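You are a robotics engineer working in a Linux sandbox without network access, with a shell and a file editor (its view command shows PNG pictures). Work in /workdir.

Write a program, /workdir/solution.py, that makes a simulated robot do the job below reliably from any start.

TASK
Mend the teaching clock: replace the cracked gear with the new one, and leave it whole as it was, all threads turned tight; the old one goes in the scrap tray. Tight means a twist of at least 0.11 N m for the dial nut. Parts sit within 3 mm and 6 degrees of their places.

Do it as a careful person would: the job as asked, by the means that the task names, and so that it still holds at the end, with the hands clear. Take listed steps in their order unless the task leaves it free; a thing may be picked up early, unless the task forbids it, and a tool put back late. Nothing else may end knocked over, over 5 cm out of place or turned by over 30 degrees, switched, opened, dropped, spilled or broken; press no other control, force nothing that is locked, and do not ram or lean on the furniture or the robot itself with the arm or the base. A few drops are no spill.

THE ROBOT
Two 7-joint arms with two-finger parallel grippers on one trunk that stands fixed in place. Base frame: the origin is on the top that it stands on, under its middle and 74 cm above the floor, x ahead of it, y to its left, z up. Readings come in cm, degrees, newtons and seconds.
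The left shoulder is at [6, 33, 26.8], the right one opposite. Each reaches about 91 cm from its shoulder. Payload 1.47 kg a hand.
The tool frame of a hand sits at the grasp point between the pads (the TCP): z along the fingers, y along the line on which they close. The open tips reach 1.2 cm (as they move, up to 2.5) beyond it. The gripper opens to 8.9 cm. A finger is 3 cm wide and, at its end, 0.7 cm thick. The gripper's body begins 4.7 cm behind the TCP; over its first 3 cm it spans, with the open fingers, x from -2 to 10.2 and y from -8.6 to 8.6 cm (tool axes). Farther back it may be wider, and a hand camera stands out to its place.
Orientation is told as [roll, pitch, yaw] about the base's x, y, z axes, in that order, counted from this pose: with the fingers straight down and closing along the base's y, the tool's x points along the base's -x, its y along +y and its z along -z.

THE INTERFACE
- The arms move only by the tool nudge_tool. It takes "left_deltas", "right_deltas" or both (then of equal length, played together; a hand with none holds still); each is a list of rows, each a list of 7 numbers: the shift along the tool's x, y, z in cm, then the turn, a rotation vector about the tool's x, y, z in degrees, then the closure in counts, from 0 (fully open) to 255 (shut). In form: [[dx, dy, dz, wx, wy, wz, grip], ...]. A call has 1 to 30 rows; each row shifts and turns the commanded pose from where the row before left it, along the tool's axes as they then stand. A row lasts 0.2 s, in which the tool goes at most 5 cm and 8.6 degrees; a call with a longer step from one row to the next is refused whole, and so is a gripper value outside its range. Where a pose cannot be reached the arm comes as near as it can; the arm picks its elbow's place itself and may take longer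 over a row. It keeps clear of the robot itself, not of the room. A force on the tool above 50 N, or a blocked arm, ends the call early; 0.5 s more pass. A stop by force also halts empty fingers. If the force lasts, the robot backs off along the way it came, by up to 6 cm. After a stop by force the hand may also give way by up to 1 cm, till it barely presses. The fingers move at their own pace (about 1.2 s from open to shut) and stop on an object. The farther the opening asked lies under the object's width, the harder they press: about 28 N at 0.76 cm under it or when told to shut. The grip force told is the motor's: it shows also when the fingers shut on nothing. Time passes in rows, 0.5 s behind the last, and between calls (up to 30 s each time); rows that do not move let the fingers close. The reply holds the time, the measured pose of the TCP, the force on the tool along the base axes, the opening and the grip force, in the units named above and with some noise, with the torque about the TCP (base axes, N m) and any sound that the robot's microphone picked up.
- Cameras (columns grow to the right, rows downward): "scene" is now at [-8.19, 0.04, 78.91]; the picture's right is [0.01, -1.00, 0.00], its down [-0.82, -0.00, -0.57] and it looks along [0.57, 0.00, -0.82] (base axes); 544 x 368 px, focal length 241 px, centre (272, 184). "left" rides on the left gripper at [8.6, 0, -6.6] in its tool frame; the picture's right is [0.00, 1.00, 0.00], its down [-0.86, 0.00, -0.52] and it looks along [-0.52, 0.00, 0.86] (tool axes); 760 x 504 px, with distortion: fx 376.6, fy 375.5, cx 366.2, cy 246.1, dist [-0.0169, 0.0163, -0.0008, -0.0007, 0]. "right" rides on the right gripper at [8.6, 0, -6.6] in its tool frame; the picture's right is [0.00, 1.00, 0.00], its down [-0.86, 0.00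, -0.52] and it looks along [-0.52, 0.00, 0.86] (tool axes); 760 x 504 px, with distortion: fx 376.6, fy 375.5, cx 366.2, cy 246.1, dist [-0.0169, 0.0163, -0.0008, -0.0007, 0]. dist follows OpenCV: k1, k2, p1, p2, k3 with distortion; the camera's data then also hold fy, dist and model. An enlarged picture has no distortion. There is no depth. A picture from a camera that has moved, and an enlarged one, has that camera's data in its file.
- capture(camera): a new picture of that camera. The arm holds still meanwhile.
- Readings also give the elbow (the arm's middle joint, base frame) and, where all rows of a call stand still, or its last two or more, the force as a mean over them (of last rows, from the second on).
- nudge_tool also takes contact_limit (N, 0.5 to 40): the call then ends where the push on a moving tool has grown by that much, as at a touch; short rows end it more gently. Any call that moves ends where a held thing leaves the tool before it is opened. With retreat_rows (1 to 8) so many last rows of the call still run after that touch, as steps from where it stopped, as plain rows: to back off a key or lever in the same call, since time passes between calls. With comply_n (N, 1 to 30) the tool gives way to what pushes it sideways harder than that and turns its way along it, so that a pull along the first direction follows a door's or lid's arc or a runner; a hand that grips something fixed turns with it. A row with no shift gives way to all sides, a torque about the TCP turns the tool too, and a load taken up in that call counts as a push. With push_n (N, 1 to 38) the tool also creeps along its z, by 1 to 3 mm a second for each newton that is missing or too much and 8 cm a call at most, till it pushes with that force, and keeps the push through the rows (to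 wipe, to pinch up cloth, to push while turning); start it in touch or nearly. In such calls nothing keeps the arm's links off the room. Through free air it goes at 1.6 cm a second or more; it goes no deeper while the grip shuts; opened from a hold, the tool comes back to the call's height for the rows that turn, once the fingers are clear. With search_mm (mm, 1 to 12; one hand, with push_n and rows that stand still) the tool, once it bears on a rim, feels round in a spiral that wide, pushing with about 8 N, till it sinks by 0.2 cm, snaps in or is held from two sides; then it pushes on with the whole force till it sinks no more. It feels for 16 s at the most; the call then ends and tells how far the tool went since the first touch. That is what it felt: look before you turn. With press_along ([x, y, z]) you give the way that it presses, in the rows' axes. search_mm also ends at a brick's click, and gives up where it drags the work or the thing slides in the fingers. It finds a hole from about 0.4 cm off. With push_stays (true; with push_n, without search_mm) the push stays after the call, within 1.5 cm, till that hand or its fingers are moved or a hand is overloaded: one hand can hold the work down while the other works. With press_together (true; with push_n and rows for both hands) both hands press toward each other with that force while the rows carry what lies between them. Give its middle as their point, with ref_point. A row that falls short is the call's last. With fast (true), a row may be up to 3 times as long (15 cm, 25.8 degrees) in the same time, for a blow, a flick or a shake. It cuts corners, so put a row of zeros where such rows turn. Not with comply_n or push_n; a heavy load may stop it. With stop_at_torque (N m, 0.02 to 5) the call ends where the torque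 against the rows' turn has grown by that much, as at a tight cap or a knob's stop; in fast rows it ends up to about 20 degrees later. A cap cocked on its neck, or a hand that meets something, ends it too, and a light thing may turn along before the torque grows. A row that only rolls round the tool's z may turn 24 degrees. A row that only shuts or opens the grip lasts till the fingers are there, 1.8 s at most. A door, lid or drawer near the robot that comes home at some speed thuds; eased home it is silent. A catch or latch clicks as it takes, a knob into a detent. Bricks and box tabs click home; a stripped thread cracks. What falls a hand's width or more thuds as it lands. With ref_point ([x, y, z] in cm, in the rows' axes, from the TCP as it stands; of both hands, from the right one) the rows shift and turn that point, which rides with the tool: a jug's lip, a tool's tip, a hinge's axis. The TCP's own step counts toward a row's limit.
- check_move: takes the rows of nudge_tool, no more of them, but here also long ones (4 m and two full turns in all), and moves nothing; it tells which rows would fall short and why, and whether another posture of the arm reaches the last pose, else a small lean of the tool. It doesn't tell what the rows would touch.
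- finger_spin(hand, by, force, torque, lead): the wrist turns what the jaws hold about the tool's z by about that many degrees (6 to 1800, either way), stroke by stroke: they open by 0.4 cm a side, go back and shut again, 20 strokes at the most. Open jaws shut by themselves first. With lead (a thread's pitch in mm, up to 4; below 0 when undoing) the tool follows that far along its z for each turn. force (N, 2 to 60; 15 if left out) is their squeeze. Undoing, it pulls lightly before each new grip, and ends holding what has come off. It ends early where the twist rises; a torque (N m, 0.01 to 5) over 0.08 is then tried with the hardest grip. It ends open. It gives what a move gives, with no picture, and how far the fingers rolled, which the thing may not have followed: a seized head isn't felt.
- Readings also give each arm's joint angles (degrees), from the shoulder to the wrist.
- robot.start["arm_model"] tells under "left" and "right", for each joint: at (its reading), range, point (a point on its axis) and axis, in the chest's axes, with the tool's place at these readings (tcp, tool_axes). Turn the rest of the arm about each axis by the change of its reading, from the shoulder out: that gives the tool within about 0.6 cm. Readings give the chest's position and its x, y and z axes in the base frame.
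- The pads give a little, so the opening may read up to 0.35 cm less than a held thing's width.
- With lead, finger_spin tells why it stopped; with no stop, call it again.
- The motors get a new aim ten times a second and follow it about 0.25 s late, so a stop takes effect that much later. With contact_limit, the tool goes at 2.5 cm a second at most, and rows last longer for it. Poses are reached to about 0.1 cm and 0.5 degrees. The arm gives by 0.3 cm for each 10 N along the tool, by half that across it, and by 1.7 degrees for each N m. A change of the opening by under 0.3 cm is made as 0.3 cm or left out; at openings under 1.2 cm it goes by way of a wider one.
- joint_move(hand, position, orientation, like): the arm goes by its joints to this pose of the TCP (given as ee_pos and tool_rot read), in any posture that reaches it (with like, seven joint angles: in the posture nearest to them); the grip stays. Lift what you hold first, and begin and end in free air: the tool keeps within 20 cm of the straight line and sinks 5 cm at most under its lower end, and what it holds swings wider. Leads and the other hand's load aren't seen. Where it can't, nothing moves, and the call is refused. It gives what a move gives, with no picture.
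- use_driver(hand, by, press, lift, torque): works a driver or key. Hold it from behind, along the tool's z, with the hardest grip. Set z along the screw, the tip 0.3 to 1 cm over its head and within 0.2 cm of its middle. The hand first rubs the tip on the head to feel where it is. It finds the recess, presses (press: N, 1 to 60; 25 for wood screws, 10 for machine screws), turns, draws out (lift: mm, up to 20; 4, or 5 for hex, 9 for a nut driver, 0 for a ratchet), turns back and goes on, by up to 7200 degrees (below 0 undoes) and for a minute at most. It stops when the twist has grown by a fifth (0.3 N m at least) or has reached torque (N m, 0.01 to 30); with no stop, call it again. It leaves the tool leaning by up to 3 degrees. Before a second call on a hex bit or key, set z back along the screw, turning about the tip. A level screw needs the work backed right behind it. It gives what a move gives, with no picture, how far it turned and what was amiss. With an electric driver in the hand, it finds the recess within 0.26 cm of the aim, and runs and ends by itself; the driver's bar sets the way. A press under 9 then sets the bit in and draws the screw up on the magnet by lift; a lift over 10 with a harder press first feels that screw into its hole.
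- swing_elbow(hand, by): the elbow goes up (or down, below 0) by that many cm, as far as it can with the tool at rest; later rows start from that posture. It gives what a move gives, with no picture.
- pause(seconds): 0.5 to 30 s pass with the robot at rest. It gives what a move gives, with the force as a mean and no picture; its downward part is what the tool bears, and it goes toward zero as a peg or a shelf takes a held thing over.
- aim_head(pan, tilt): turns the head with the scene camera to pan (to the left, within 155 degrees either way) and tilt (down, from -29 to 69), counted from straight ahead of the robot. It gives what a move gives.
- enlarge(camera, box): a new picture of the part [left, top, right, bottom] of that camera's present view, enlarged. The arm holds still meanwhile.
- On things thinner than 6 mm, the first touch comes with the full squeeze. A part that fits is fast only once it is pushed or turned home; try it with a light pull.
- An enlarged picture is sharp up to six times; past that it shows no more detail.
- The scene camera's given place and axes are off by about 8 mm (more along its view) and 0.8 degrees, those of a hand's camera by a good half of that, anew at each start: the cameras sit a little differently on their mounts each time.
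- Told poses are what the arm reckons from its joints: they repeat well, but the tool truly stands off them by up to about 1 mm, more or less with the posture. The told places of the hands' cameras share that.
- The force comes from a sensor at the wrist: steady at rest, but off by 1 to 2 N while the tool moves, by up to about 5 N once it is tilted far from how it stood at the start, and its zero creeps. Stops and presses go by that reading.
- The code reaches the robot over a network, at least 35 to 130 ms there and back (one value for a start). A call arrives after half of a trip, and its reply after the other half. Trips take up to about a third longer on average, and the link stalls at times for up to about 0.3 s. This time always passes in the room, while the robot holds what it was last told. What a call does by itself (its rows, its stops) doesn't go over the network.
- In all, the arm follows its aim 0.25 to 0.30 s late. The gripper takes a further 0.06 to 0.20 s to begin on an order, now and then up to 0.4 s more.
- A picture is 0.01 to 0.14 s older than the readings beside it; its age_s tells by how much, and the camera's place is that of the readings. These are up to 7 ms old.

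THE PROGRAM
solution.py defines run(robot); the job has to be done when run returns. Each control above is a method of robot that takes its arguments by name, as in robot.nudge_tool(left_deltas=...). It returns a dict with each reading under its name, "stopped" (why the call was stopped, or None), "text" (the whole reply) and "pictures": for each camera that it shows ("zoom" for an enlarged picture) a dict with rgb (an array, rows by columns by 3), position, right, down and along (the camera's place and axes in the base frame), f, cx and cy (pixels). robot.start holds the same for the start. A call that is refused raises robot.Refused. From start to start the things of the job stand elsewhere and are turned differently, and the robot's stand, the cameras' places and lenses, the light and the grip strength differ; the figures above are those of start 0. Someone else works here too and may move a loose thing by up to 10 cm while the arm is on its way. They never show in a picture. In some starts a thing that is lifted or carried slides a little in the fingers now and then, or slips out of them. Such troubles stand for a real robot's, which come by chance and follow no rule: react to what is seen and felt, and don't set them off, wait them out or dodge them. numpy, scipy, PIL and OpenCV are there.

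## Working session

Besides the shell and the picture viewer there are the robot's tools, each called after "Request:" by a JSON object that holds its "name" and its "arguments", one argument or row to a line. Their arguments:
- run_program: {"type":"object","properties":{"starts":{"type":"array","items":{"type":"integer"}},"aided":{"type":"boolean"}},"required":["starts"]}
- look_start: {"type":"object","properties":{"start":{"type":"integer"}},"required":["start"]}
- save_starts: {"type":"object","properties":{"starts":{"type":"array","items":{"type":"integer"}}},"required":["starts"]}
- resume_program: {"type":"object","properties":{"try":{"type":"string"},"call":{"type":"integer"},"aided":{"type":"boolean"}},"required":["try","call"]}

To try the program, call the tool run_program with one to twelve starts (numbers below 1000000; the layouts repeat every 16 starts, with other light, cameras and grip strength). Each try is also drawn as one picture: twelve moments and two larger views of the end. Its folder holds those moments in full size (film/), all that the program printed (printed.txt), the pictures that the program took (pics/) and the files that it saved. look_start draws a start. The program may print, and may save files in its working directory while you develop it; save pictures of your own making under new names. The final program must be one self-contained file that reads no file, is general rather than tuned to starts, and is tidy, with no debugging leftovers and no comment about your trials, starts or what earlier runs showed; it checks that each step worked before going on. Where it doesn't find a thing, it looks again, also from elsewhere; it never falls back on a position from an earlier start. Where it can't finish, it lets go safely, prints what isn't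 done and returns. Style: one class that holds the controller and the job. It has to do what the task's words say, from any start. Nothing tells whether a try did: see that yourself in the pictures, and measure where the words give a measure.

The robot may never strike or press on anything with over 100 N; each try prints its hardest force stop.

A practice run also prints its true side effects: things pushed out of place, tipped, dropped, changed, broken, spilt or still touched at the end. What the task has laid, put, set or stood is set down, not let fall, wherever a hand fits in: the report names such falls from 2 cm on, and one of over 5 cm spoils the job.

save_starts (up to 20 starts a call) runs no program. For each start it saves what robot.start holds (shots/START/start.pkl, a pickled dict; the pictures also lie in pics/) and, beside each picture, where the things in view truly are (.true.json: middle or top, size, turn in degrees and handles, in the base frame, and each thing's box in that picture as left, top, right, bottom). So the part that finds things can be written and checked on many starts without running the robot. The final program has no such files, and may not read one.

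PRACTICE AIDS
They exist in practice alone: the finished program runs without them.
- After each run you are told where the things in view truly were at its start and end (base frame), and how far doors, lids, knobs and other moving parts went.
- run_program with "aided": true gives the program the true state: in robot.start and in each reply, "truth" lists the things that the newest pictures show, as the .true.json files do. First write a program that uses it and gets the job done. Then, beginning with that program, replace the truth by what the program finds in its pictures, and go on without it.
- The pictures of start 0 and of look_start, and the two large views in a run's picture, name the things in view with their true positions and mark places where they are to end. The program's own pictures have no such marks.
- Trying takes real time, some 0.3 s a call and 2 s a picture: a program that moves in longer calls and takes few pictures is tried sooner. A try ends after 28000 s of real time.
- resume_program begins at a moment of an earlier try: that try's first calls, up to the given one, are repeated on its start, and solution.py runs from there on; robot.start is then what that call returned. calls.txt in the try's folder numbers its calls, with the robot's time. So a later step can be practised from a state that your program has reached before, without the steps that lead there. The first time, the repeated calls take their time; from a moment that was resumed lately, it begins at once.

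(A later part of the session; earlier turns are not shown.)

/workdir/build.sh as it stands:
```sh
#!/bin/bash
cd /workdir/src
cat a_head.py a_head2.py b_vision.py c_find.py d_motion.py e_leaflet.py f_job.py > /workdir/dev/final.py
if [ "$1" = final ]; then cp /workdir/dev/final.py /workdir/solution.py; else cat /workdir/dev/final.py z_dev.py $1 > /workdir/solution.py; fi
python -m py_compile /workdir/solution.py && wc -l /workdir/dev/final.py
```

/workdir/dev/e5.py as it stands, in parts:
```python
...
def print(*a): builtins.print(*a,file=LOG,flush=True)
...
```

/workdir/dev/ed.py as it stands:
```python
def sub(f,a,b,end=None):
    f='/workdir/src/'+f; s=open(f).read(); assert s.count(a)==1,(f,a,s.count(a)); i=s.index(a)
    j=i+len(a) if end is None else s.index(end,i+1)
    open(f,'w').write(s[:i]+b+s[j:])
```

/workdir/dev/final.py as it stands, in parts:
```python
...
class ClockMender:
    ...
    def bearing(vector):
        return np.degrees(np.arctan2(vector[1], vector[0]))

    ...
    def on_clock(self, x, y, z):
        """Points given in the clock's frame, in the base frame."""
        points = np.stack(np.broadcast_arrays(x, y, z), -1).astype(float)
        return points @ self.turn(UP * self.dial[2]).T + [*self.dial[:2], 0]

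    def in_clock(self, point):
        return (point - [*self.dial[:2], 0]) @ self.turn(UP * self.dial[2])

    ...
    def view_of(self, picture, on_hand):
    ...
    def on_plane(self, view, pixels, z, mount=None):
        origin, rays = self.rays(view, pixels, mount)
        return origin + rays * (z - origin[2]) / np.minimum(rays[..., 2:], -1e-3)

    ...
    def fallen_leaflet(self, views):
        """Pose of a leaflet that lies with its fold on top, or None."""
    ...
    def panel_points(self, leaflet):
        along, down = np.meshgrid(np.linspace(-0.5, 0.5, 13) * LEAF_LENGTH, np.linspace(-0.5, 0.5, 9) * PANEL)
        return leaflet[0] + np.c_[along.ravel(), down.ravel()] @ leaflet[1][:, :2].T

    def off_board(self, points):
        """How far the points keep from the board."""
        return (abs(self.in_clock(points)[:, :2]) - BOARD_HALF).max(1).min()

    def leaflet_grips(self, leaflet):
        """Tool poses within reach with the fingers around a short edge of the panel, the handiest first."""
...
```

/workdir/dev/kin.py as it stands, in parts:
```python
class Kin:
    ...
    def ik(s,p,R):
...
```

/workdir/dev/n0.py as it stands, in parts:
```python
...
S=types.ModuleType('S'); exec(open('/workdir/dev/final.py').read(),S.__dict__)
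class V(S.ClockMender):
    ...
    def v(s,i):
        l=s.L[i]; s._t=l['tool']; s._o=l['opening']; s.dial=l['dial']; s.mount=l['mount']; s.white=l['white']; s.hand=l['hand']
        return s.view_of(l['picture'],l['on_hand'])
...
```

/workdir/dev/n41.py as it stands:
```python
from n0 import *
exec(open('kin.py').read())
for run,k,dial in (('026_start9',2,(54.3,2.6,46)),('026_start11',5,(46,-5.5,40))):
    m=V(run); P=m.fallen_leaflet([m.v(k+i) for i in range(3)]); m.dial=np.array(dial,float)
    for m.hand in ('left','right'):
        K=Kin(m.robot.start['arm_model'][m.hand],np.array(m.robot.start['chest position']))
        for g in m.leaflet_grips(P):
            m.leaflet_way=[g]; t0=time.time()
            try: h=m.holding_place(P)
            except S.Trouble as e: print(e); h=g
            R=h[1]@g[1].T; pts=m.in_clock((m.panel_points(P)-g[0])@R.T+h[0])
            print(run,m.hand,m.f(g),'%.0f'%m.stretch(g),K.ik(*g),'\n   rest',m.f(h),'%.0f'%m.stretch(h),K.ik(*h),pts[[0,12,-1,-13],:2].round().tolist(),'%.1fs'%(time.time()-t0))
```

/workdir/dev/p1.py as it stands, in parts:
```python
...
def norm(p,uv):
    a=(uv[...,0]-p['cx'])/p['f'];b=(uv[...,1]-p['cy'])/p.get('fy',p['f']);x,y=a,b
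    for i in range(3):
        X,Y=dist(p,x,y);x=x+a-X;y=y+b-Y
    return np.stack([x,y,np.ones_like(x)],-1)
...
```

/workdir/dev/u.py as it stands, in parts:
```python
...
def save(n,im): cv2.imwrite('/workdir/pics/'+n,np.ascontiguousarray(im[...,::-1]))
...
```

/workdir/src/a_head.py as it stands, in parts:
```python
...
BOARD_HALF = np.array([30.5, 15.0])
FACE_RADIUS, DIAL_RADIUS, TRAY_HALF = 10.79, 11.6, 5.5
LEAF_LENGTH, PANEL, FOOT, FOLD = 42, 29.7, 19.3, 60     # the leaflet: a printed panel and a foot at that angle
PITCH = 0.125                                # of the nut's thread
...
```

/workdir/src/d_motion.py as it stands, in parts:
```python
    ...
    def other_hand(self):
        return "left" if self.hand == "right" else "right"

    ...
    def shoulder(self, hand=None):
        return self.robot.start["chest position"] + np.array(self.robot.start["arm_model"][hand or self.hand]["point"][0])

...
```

View /workdir/runs/028_start9/film.png

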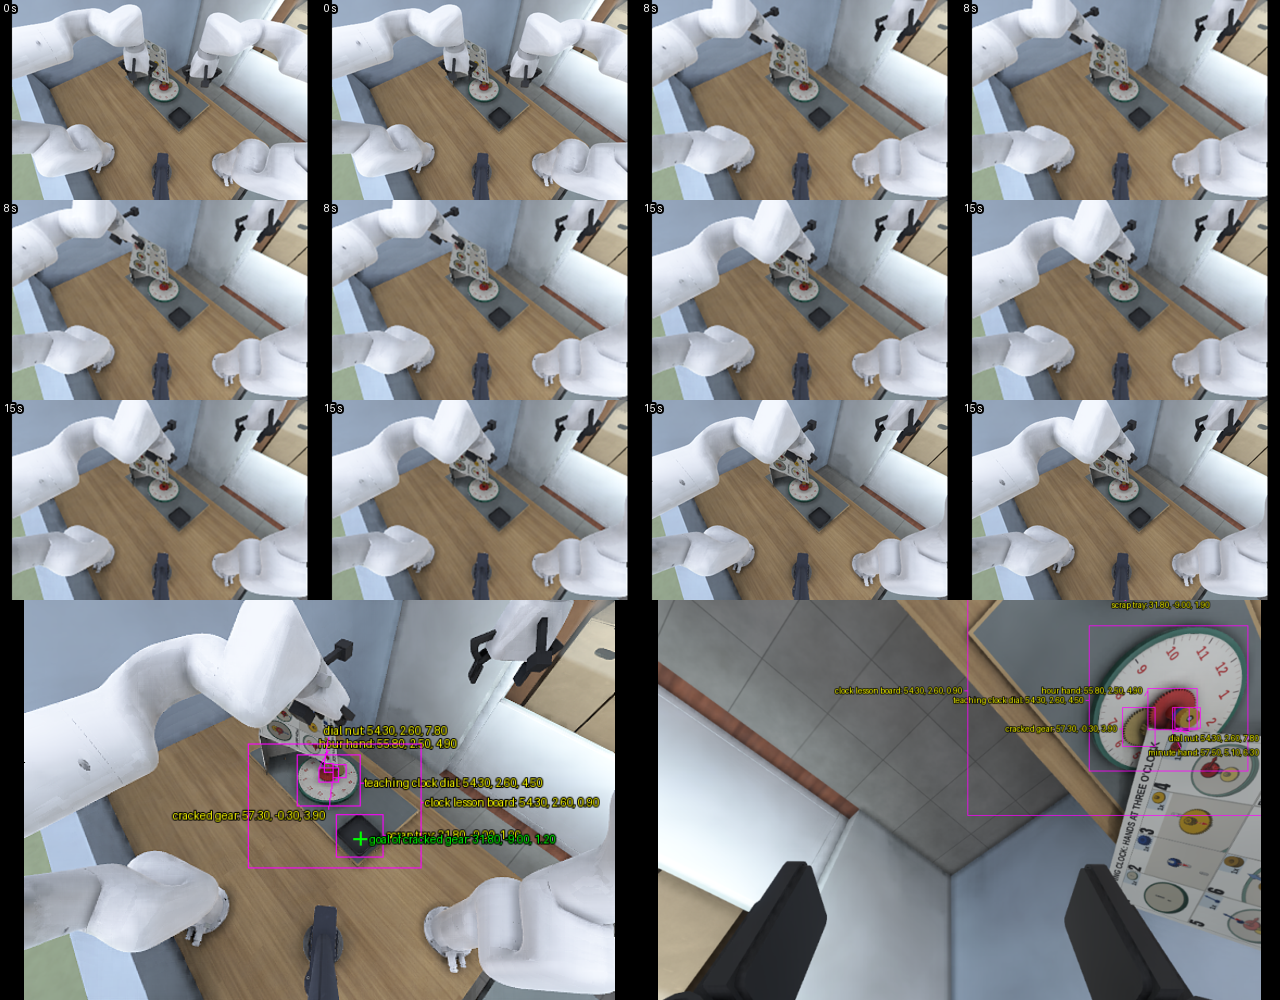

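```bash
cd /workdir; cat shots/9/pics/000_scene.true.json | head -c 2500; echo; cat shots/11/pics/000_scene.true.json | head -c 2500
```

```text
{"time_s": 0.0, "things": [{"name": "teaching clock dial", "centre": [54.3, 2.6, 4.5], "size": [23.2, 23.2, 7.4], "yaw": 46.0, "tilt": 0, "foot_top_z": [0.8, 8.3], "box": [251, 142, 309, 189]}, {"name": "hour hand", "centre": [55.8, 2.5, 4.9], "size": [9.5, 6.7, 2.1], "yaw": -6.0, "tilt": 0, "foot_top_z": [3.8, 5.9], "box": [271, 154, 289, 167]}, {"name": "minute hand", "centre": [57.5, 5.1, 6.3], "size": [10.3, 2.2, 1.1], "yaw": 38.0, "tilt": 3, "foot_top_z": [5.5, 7.2]}, {"name": "dial nut", "centre": [54.3, 2.6, 7.8], "size": [2.8, 2.8, 1.2], "yaw": 46.0, "tilt": 0, "foot_top_z": [7.2, 8.4], "box": [276, 150, 284, 158]}, {"name": "cracked gear", "centre": [57.3, -0.3, 3.9], "size": [6.2, 6.2, 2.1], "yaw": 46.0, "tilt": 0, "foot_top_z": [2.8, 4.9], "box": [284, 151, 296, 163]}, {"name": "scrap tray", "top": [31.8, -9.0, 1.2], "size": [10.0, 10.0], "yaw": 46.0}, {"name": "scrap tray", "centre": [31.8, -9.0, 1.9], "size": [11.0, 11.0, 2.2], "yaw": 46.0, "tilt": 0, "foot_top_z": [0.8, 3.0], "box": [287, 197, 330, 236]}, {"name": "clock lesson board", "centre": [54.3, 2.6, 0.9], "size": [62.0, 31.0, 1.7], "yaw": 46.0, "tilt": 0, "foot_top_z": [0.0, 1.7], "box": [206, 132, 365, 246]}]}
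{"time_s": 0.0, "things": [{"name": "teaching clock dial", "centre": [46.0, -5.5, 4.5], "size": [23.2, 23.2, 7.4], "yaw": 40.0, "tilt": 0, "foot_top_z": [0.8, 8.3], "box": [258, 166, 280, 187]}, {"name": "new gear", "centre": [64.6, 1.1, 1.9], "size": [6.2, 6.2, 2.1], "yaw": 40.0, "tilt": 0, "foot_top_z": [0.8, 2.9]}, {"name": "scrap tray", "top": [22.4, -14.8, 1.2], "size": [10.0, 10.0], "yaw": 40.0}, {"name": "leaflet", "centre": [43.8, -10.8, 10.0], "size": [42.0, 19.3, 26.5], "yaw": 45.0, "tilt": 91, "foot_top_z": [-0.5, 20.6], "box": [240, 89, 381, 222]}, {"name": "clock lesson board", "centre": [45.9, -5.5, 0.9], "size": [62.0, 31.0, 1.7], "yaw": 40.0, "tilt": 0, "foot_top_z": [0.0, 1.7], "box": [215, 107, 369, 247]}, {"name": "scrap tray", "centre": [22.4, -14.8, 1.9], "size": [11.0, 11.0, 2.2], "yaw": 40.0, "tilt": 0, "foot_top_z": [0.8, 3.0], "box": [292, 206, 333, 237]}]}
```

```bash
cd /workdir/dev; export OMP_NUM_THREADS=1; cat ed.py; cat kin.py; cat > n42.py <<'E'
from n0 import *
exec(open('kin.py').read())
from itertools import product
UP=S.UP
for run,k,dial in (('026_start9',2,(54.3,2.6,46)),('026_start11',5,(46,-5.5,40))):
    m=V(run); P=m.fallen_leaflet([m.v(k+i) for i in range(3)]); m.dial=np.array(dial,float)
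    m.hand='right'; self=m; leaflet=P
    print('shoulders',m.in_clock(m.shoulder('left')).round(),m.in_clock(m.shoulder('right')).round(), 'base', m.in_clock(np.zeros(3)).round())
    K=Kin(m.robot.start['arm_model'][m.hand],np.array(m.robot.start['chest position']))
    print(m.in_clock(m.panel_points(P))[[0,12,-1,-13]].round())
    g=m.leaflet_grips(P)[0]
    (position, axes), shoulder = g, self.shoulder()
    panel, wrist = self.panel_points(leaflet) - position, position - 26 * axes[:, 2]
    other_arm = np.linspace(self.shoulder(self.other_hand()), self.on_clock(0, 0, 0), 6)
    ch=[]
    for swing, radius, twist in product(range(-120, 121, 10), range(26, 64, 4), range(-100, 101, 10)):
            turn = self.turn(UP * (swing + twist))
            place = shoulder + radius * self.turn(UP * (self.bearing(wrist - shoulder) + swing))[:, 0]
            place = np.r_[(place + turn @ (position - wrist))[:2], position[2] + 13]
            points = np.r_[place + panel @ turn.T, [place + turn @ (wrist - position)]]
            gaps = np.linalg.norm(points[:, None, :2] - np.r_[[shoulder, (0, 0, 0)], other_arm][:, :2], axis=2).min(0)
            lack = max(11 - self.off_board(points), 18 - gaps[:2].min(), 28 - gaps[2:].min(), 0)
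            far = np.linalg.norm(points[:, :2] - self.dial[:2], axis=1).max()
            pc=m.in_clock(points)
            if lack<1 and pc[:,0].max()<45: ch.append((-pc[:,1].min(),far,swing,radius,twist,pc[[0,12,-2,-14,-1],:2].round().tolist(),(place,turn@axes)))
    ch.sort(key=lambda c:c[0]+0.1*abs(c[4]))
    for c in ch[:8]: print('%.0f %.0f'%c[:2],c[2:6],K.ik(*c[6])[0].round(), '%.3f'%K.ik(*c[6])[1])
E
python n42.py
```

```text
def sub(f,a,b,end=None):
    f='/workdir/src/'+f; s=open(f).read(); assert s.count(a)==1,(f,a,s.count(a)); i=s.index(a)
    j=i+len(a) if end is None else s.index(end,i+1)
    open(f,'w').write(s[:i]+b+s[j:])
class Kin:
    def __init__(s,m,chest):
        s.at=np.array(m['at']); s.rng=np.array(m['range']); s.pt=np.array(m['point'])+chest; s.ax=np.array(m['axis']); s.ax/=np.linalg.norm(s.ax,axis=1)[:,None]
        s.tcp=np.array(m['tcp'])+chest; s.R=np.array(m['tool_axes']).T
    def fk(s,q):
        R=np.eye(3);t=np.zeros(3);P=[];A=[]
        for i in range(7):
            p=R@s.pt[i]+t;a=R@s.ax[i];P.append(p);A.append(a)
            Q=Rot.from_rotvec(a*np.radians(q[i]-s.at[i])).as_matrix()
            R=Q@R;t=Q@(t-p)+p
        return R@s.tcp+t,R@s.R,np.array(P),np.array(A)
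    def ik(s,p,R):
        best=None
        for q1 in (-60,0,60):
          for q7 in (-100,0,100):
            q=np.array([q1,10,0,90,0,80,q7],float);free=[0,1,3,4,5,6]
            for it in range(60):
                x,Rx,P,A=s.fk(q)
                e=np.r_[p-x,20*Rot.from_matrix(R@Rx.T).as_rotvec()]
                if np.linalg.norm(e)<.01:break
                J=np.vstack([np.cross(A,x-P).T,20*A.T])[:,free]
                d=np.degrees(np.linalg.solve(J.T@J+np.eye(6)*1,J.T@e))
                q[free]+=d*min(1,25/np.abs(d).max()); q=np.clip(q,s.rng[:,0]+2,s.rng[:,1]-2)
            c=np.linalg.norm(e)*100+abs(q[4])+abs(q[6])*.1
            if best is None or c<best[0]: best=(c,q.copy(),np.linalg.norm(e))
        return best[1],best[2]
shoulders [-12.  56.  27.] [-59.  10.  27.] base [-40.  37.   0.]
[[ 16.  15.  20.]
 [ 48. -11.  18.]
 [ 31. -31.   3.]
 [ -1.  -4.   5.]]
-72 120 (80, 62, 0, [[-52.0, 92.0], [-20.0, 119.0], [-4.0, 99.0], [-36.0, 72.0], [-66.0, 72.0]]) [ 138.   43.    0.   77. -103.   58.   63.] 0.000
-72 129 (80, 62, 10, [[-56.0, 94.0], [-29.0, 126.0], [-10.0, 109.0], [-37.0, 77.0], [-66.0, 72.0]]) [ 138.   45.    0.   73. -109.   49.   64.] 0.000
-72 137 (80, 62, 20, [[-60.0, 95.0], [-39.0, 132.0], [-17.0, 119.0], [-38.0, 82.0], [-66.0, 72.0]]) [ 137.   48.    0.   68. -115.   39.   66.] 0.000
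-69 130 (90, 62, 0, [[-66.0, 92.0], [-40.0, 124.0], [-21.0, 107.0], [-47.0, 75.0], [-77.0, 69.0]]) [ 148.   43.    0.   77. -103.   58.   63.] 0.000
-72 135 (70, 62, 30, [[-49.0, 96.0], [-28.0, 132.0], [-7.0, 119.0], [-27.0, 82.0], [-56.0, 72.0]]) [ 127.   51.    0.   61. -122.   30.   69.] 0.001
-72 145 (80, 62, 30, [[-64.0, 96.0], [-50.0, 136.0], [-26.0, 126.0], [-40.0, 87.0], [-66.0, 72.0]]) [ 137.   51.    0.   61. -122.   30.   69.] 0.003
-69 121 (90, 62, -10, [[-63.0, 89.0], [-31.0, 117.0], [-15.0, 97.0], [-47.0, 70.0], [-77.0, 69.0]]) [149.  41.   0.  80. -98.  68.  63.] 0.000
-69 139 (90, 62, 10, [[-70.0, 93.0], [-50.0, 130.0], [-28.0, 116.0], [-49.0, 80.0], [-77.0, 69.0]]) [ 148.   45.    0.   73. -109.   49.   64.] 0.000
shoulders [-6. 55. 27.] [-48.   5.  27.] base [-32.  34.   0.]
[[ 17. -13.  22.]
 [-25. -17.  20.]
 [-27.   8.   4.]
 [ 15.  12.   6.]]
-10 178 (-120, 62, -100, [[-160.0, 54.0], [-126.0, 31.0], [-141.0, 10.0], [-175.0, 34.0], [-107.0, 25.0]]) [-165.   65.    0.   39.  -93.  -22.  -30.] 1.749
-9 174 (-120, 58, -100, [[-157.0, 53.0], [-122.0, 29.0], [-137.0, 9.0], [-171.0, 32.0], [-103.0, 24.0]]) [-166.   54.    0.   60.  -80.  -25.  -46.] 0.005
-7 171 (-120, 54, -100, [[-153.0, 52.0], [-118.0, 28.0], [-133.0, 7.0], [-168.0, 31.0], [-99.0, 23.0]]) [-165.   43.    0.   85.  -54.  -30.  -75.] 0.005
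-6 167 (-120, 50, -100, [[-149.0, 50.0], [-114.0, 27.0], [-129.0, 6.0], [-164.0, 30.0], [-95.0, 21.0]]) [-164.   35.    0.  100.  -45.  -34.  -85.] 0.001
-4 177 (-120, 62, -90, [[-165.0, 44.0], [-126.0, 27.0], [-137.0, 4.0], [-176.0, 22.0], [-107.0, 25.0]]) [-165.   65.    0.   38. -102.  -29.  -24.] 2.926
-5 163 (-120, 46, -100, [[-145.0, 49.0], [-111.0, 25.0], [-125.0, 5.0], [-160.0, 28.0], [-92.0, 20.0]]) [-164.   29.    0.  112.  -39.  -38.  -92.] 0.000
-3 173 (-120, 58, -90, [[-161.0, 43.0], [-123.0, 26.0], [-134.0, 3.0], [-172.0, 20.0], [-103.0, 24.0]]) [-165.   60.    0.   46.  -97.  -34.  -30.] 0.005
-3 159 (-120, 42, -100, [[-141.0, 48.0], [-107.0, 24.0], [-122.0, 3.0], [-156.0, 27.0], [-88.0, 19.0]]) [-163.   22.    0.  122.  -36.  -41.  -96.] 0.000
```

```bash
cd /workdir/dev; export OMP_NUM_THREADS=1; sed -i 's/if lack<1 and pc\[:,0\].max()<45:/if lack<1 and pc[:,0].max()<45 and far<85 and pc[:,1].max()<20:/' n42.py; python n42.py; cd ..; python - <<'E'
from PIL import Image
a=Image.open('shots/9/pics/000_scene.png'); b=Image.open('shots/11/pics/000_scene.png')
w=Image.new('RGB',(544*3//2*2,368*3//2)); w.paste(a.resize((816,552)),(0,0)); w.paste(b.resize((816,552)),(816,0)); w.save('pics/c.png')
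E
```

```text
shoulders [-12.  56.  27.] [-59.  10.  27.] base [-40.  37.   0.]
[[ 16.  15.  20.]
 [ 48. -11.  18.]
 [ 31. -31.   3.]
 [ -1.  -4.   5.]]
60 68 (-70, 50, 100, [[-5.0, -28.0], [37.0, -35.0], [32.0, -60.0], [-10.0, -53.0], [-29.0, -30.0]]) [-10.  45.   0.  92. -54. -56. -25.] 0.001
63 72 (-70, 54, 100, [[-2.0, -31.0], [39.0, -38.0], [34.0, -63.0], [-7.0, -56.0], [-27.0, -33.0]]) [-11.  53.   0.  76. -60. -51. -17.] 0.001
64 65 (-80, 38, 100, [[-18.0, -26.0], [22.0, -40.0], [13.0, -64.0], [-27.0, -50.0], [-42.0, -24.0]]) [-19.  27.   0. 127. -46. -66. -40.] 0.000
67 76 (-60, 54, 80, [[5.0, -29.0], [44.0, -43.0], [35.0, -67.0], [-5.0, -53.0], [-20.0, -27.0]]) [  0.  50.   0.  85. -33. -44. -36.] 0.000
67 71 (-70, 46, 90, [[-7.0, -29.0], [32.0, -43.0], [23.0, -67.0], [-16.0, -53.0], [-32.0, -27.0]]) [-10.  37.   0. 108. -39. -56. -38.] 0.002
66 76 (-70, 58, 100, [[0.0, -35.0], [41.0, -42.0], [37.0, -66.0], [-5.0, -59.0], [-24.0, -36.0]]) [-11.  65.   0.  51. -71. -46.  -0.] 0.002
68 69 (-80, 42, 100, [[-16.0, -30.0], [24.0, -44.0], [15.0, -68.0], [-25.0, -54.0], [-40.0, -27.0]]) [-20.  32.   0. 117. -48. -63. -36.] 0.000
68 68 (-90, 30, 100, [[-27.0, -25.0], [10.0, -46.0], [-3.0, -68.0], [-40.0, -47.0], [-50.0, -19.0]]) [-29.  17.   0. 145. -43. -72. -47.] 0.000
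shoulders [-6. 55. 27.] [-48.   5.  27.] base [-32.  34.   0.]
[[ 17. -13.  22.]
 [-25. -17.  20.]
 [-27.   8.   4.]
 [ 15.  12.   6.]]
56 67 (0, 62, -10, [[24.0, -55.0], [-18.0, -51.0], [-15.0, -26.0], [27.0, -29.0], [-37.0, -56.0]]) [-39.  35.   0.  82.  65.  99. 121.] 0.000
57 75 (-10, 62, 0, [[13.0, -56.0], [-29.0, -52.0], [-26.0, -27.0], [16.0, -30.0], [-48.0, -57.0]]) [-50.  35.   0.  81.  59. 108. 117.] 0.000
57 81 (-20, 62, 10, [[2.0, -55.0], [-40.0, -52.0], [-37.0, -26.0], [5.0, -30.0], [-59.0, -57.0]]) [-61.  36.   0.  79.  53. 117. 112.] 0.000
59 84 (-30, 58, 10, [[-7.0, -59.0], [-48.0, -48.0], [-41.0, -24.0], [-0.0, -35.0], [-68.0, -50.0]]) [-71.  28.   0.  91.  51. 114. 109.] 0.000
61 78 (-20, 58, 0, [[2.0, -61.0], [-38.0, -51.0], [-31.0, -27.0], [9.0, -37.0], [-58.0, -53.0]]) [-60.  27.   0.  93.  58. 106. 113.] 0.000
61 84 (-80, 38, 10, [[-52.0, -61.0], [-70.0, -23.0], [-47.0, -12.0], [-29.0, -50.0], [-84.0, -9.0]]) [-121.   -8.    0.  137.   49.  107.  101.] 0.000
62 72 (-10, 58, -10, [[12.0, -62.0], [-28.0, -52.0], [-21.0, -27.0], [19.0, -38.0], [-48.0, -53.0]]) [-49.  27.   0.  94.  65.  97. 117.] 0.000
61 65 (0, 58, -20, [[23.0, -61.0], [-18.0, -51.0], [-11.0, -26.0], [29.0, -37.0], [-38.0, -52.0]]) [-38.  27.   0.  94.  71.  88. 120.] 0.000
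```

View /workdir/pics/c.png

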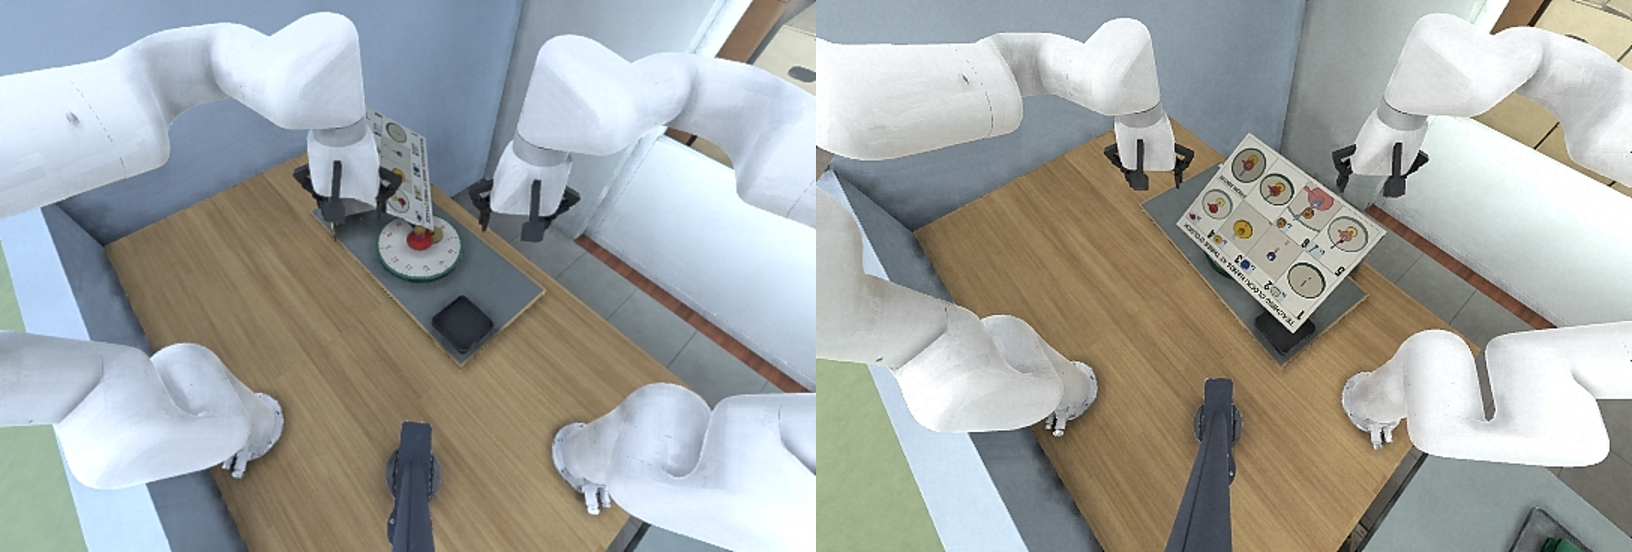

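```bash
cd /workdir/dev; export OMP_NUM_THREADS=1; cat > n43.py <<'E'
from n0 import *
for st,dial,pts in ((9,(54.3,2.6,46),[(575,243),(800,390),(480,178)]),(11,(46,-5.5,40),[(1372-816,212),(1570-816,355)])):
    m=V('026_start%d'%st); m.dial=np.array(dial,float); m._t=None; m._o=8
    v=m.view_of(m.robot.start['pictures']['scene'],False)
    print([m.in_clock(m.on_plane(v,np.array(p)/1.5,-74)).round() for p in pts])
E
python n43.py
```

```text
[array([  -7., -109.,  -74.]), array([-116., -112.,  -74.]), array([  63., -109.,  -74.])]
[array([  13., -108.,  -74.]), array([ -97., -112.,  -74.])]
```

```bash
cd /workdir/src; export OMP_NUM_THREADS=1; PYTHONPATH=../dev python - <<'E'
from ed import sub
sub('e_leaflet.py','''            lack = max(11 - self.off_board(points), 18 - gaps[:2].min(), 28 - gaps[2:].min(), 0)
''','''            beyond = abs(self.in_clock(points)[:, 0]).max() - BOARD_HALF[0] - 16
            lack = max(11 - self.off_board(points), 18 - gaps[:2].min(), 28 - gaps[2:].min(), beyond, 0)
''')
sub('a_head.py','LEAF_LENGTH, PANEL, FOOT, FOLD = 42, 29.7, 19.3, 60     # the leaflet: a printed panel and a foot at that angle','LEAF_LENGTH, PANEL = 42, 29.7                # the printed panel of the leaflet that stands behind the board')
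E
cd ..; ./build.sh; cd dev; python n41.py
```

```text
1684 /workdir/dev/final.py
026_start9 left <12.24 7.98 15.09|96 -30.9 43> 30 (array([ 33.149,  44.014,   0.   , 137.762,  35.18 , -86.258,  60.027]), np.float64(4.052674944172049e-05)) 
   rest <22.71 70.72 28.09|96 -30.9 163> 30 (array([ -28.901,  -17.487,    0.   ,  155.686,  -84.155,   88.271, -162.75 ]), np.float64(3.593787821902401e-05)) [[15.0, 70.0], [22.0, 111.0], [47.0, 107.0], [40.0, 65.0]] 0.4s
026_start9 left <11.71 8.42 15.12|-113 21.6 -175> 30 (array([   6.276,   26.617,    0.   ,  148.721,  -24.372,  -64.124, -111.273]), np.float64(0.0008465244477030938)) 
   rest <22.41 97.59 28.12|-113 21.6 -55> 30 (array([-105.691,   -0.263,    0.   ,  150.394,  -22.725,  -40.039, -101.402]), np.float64(0.0009857147171166503)) [[14.0, 98.0], [21.0, 139.0], [46.0, 134.0], [39.0, 93.0]] 0.4s
026_start9 right <12.24 7.98 15.09|96 -30.9 43> 55 (array([  64.649,   75.138,    0.   ,   56.956,   74.735,  -66.306, -104.953]), np.float64(0.006351298471866658)) 
   rest <-25.93 -34.93 28.09|96 -30.9 33> 30 (array([ -7.155,  16.687,   0.   , 146.779,   0.759, -68.272, -59.213]), np.float64(3.74474396794218e-05)) [[-21.0, -28.0], [6.0, -60.0], [-14.0, -76.0], [-41.0, -44.0]] 0.4s
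026_start11 right <-23.95 -9.09 14.72|110 25.5 139> 30 (array([-36.336,  -1.979,   0.   , 156.05 ,  58.485,  85.265,  86.124]), np.float64(4.19552208069327e-05)) 
   rest <-14.51 -43.63 27.72|110 25.5 119> 58 (array([-37.953,  27.177,   0.   ,  94.482,  70.602,  87.86 , 120.481]), np.float64(0.00010025358695963067)) [[23.0, -61.0], [-18.0, -51.0], [-11.0, -26.0], [29.0, -37.0]] 0.5s
```

```bash
cd /workdir/src; export OMP_NUM_THREADS=1; PYTHONPATH=../dev python - <<'E'
from ed import sub
sub('e_leaflet.py','''beyond = abs(self.in_clock(points)[:, 0]).max() - BOARD_HALF[0] - 16''','''beyond = (abs(self.in_clock(points)[:, :2]) - ELBOW_ROOM).max()''')
sub('a_head.py','FACE_RADIUS, DIAL_RADIUS','ELBOW_ROOM = np.array([46.0, 78.0])          # nothing is carried farther from the dial, for there may be walls\nFACE_RADIUS, DIAL_RADIUS')
E
cd ..; ./build.sh; cd dev; python n41.py | grep -v "^026"
```

```text
1685 /workdir/dev/final.py
there is no room to hold the fallen leaflet
   rest <12.24 7.98 15.09|96 -30.9 43> 30 (array([ 33.149,  44.014,   0.   , 137.762,  35.18 , -86.258,  60.027]), np.float64(4.052674944172049e-05)) [[16.0, 15.0], [48.0, -11.0], [31.0, -31.0], [-1.0, -4.0]] 0.4s
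there is no room to hold the fallen leaflet
   rest <11.71 8.42 15.12|-113 21.6 -175> 30 (array([   6.276,   26.617,    0.   ,  148.721,  -24.372,  -64.124, -111.273]), np.float64(0.0008465244477030938)) [[16.0, 15.0], [48.0, -11.0], [31.0, -31.0], [-1.0, -4.0]] 0.4s
   rest <-25.93 -34.93 28.09|96 -30.9 33> 30 (array([ -7.155,  16.687,   0.   , 146.779,   0.759, -68.272, -59.213]), np.float64(3.74474396794218e-05)) [[-21.0, -28.0], [6.0, -60.0], [-14.0, -76.0], [-41.0, -44.0]] 0.4s
   rest <-14.51 -43.63 27.72|110 25.5 119> 58 (array([-37.953,  27.177,   0.   ,  94.482,  70.602,  87.86 , 120.481]), np.float64(0.00010025358695963067)) [[23.0, -61.0], [-18.0, -51.0], [-11.0, -26.0], [29.0, -37.0]] 0.5s
```

Request:
{"name": "run_program", "arguments": {
  "starts": [9,11],
  "aided": true
}}

```text
start 9: the program ran to its end; ended at 844 s after 554 calls; force stops 0; side effects: clock leaflet is still touched; picture: runs/029_start9/film.png
truly, at the start (base frame, cm): teaching clock dial middle [54.3, 2.6, 4.5], turned 46.0 degrees; hour hand middle [55.8, 2.5, 4.9], turned -6.0 degrees; minute hand middle [57.5, 5.1, 6.3], turned 38.0 degrees; dial nut middle [54.3, 2.6, 7.8], turned 46.0 degrees; cracked gear middle [57.3, -0.3, 3.9], turned 46.0 degrees; scrap tray top [31.8, -9.0, 1.2], turned 46.0 degrees; scrap tray middle [31.8, -9.0, 1.9], turned 46.0 degrees; clock lesson board middle [54.3, 2.6, 0.9], turned 46.0 degrees
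truly, at the end (base frame, cm): teaching clock dial middle [54.3, 2.6, 4.5], turned 46.0 degrees; new gear middle [57.3, -0.3, 3.9], turned 47.0 degrees; hour hand middle [55.3, 3.7, 4.9], turned 46.0 degrees; minute hand middle [51.3, 5.4, 6.3], turned 137.0 degrees; dial nut middle [54.3, 2.6, 7.8], turned -1.0 degrees; cracked gear middle [31.7, -9.0, 2.3], turned 46.0 degrees; scrap tray top [31.8, -9.0, 1.2], turned 46.0 degrees; leaflet middle [70.4, 8.7, 12.7], turned -170.0 degrees; clock lesson board middle [54.3, 2.7, 0.9], turned 46.0 degrees; scrap tray middle [31.8, -9.0, 1.9], turned 46.0 degrees
The clock is mended; the nut took 0.34 N m.

start 11: the program ran to its end; ended at 577 s after 344 calls; force stops 0; side effects: none; picture: runs/029_start11/film.png
truly, at the start (base frame, cm): teaching clock dial middle [46.0, -5.5, 4.5], turned 40.0 degrees; new gear middle [64.6, 1.1, 1.9], turned 40.0 degrees; scrap tray top [22.4, -14.8, 1.2], turned 40.0 degrees; leaflet middle [43.8, -10.8, 10.0], turned 45.0 degrees; clock lesson board middle [45.9, -5.5, 0.9], turned 40.0 degrees; scrap tray middle [22.4, -14.8, 1.9], turned 40.0 degrees
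truly, at the end (base frame, cm): teaching clock dial middle [45.9, -5.5, 4.5], turned 40.0 degrees; new gear middle [48.7, -8.8, 3.9], turned 38.0 degrees; hour hand middle [47.0, -4.6, 4.9], turned 42.0 degrees; minute hand middle [43.4, -2.4, 6.3], turned 129.0 degrees; dial nut middle [45.9, -5.5, 7.8], turned -1.0 degrees; cracked gear middle [22.6, -14.8, 2.3], turned 41.0 degrees; scrap tray top [22.4, -14.8, 1.2], turned 40.0 degrees; leaflet middle [42.9, -10.3, 10.1], turned 48.0 degrees; scrap tray middle [22.4, -14.8, 1.9], turned 40.0 degrees; clock lesson board middle [45.9, -5.5, 0.9], turned 40.0 degrees
The clock is mended; the nut took 0.29 N m.
```

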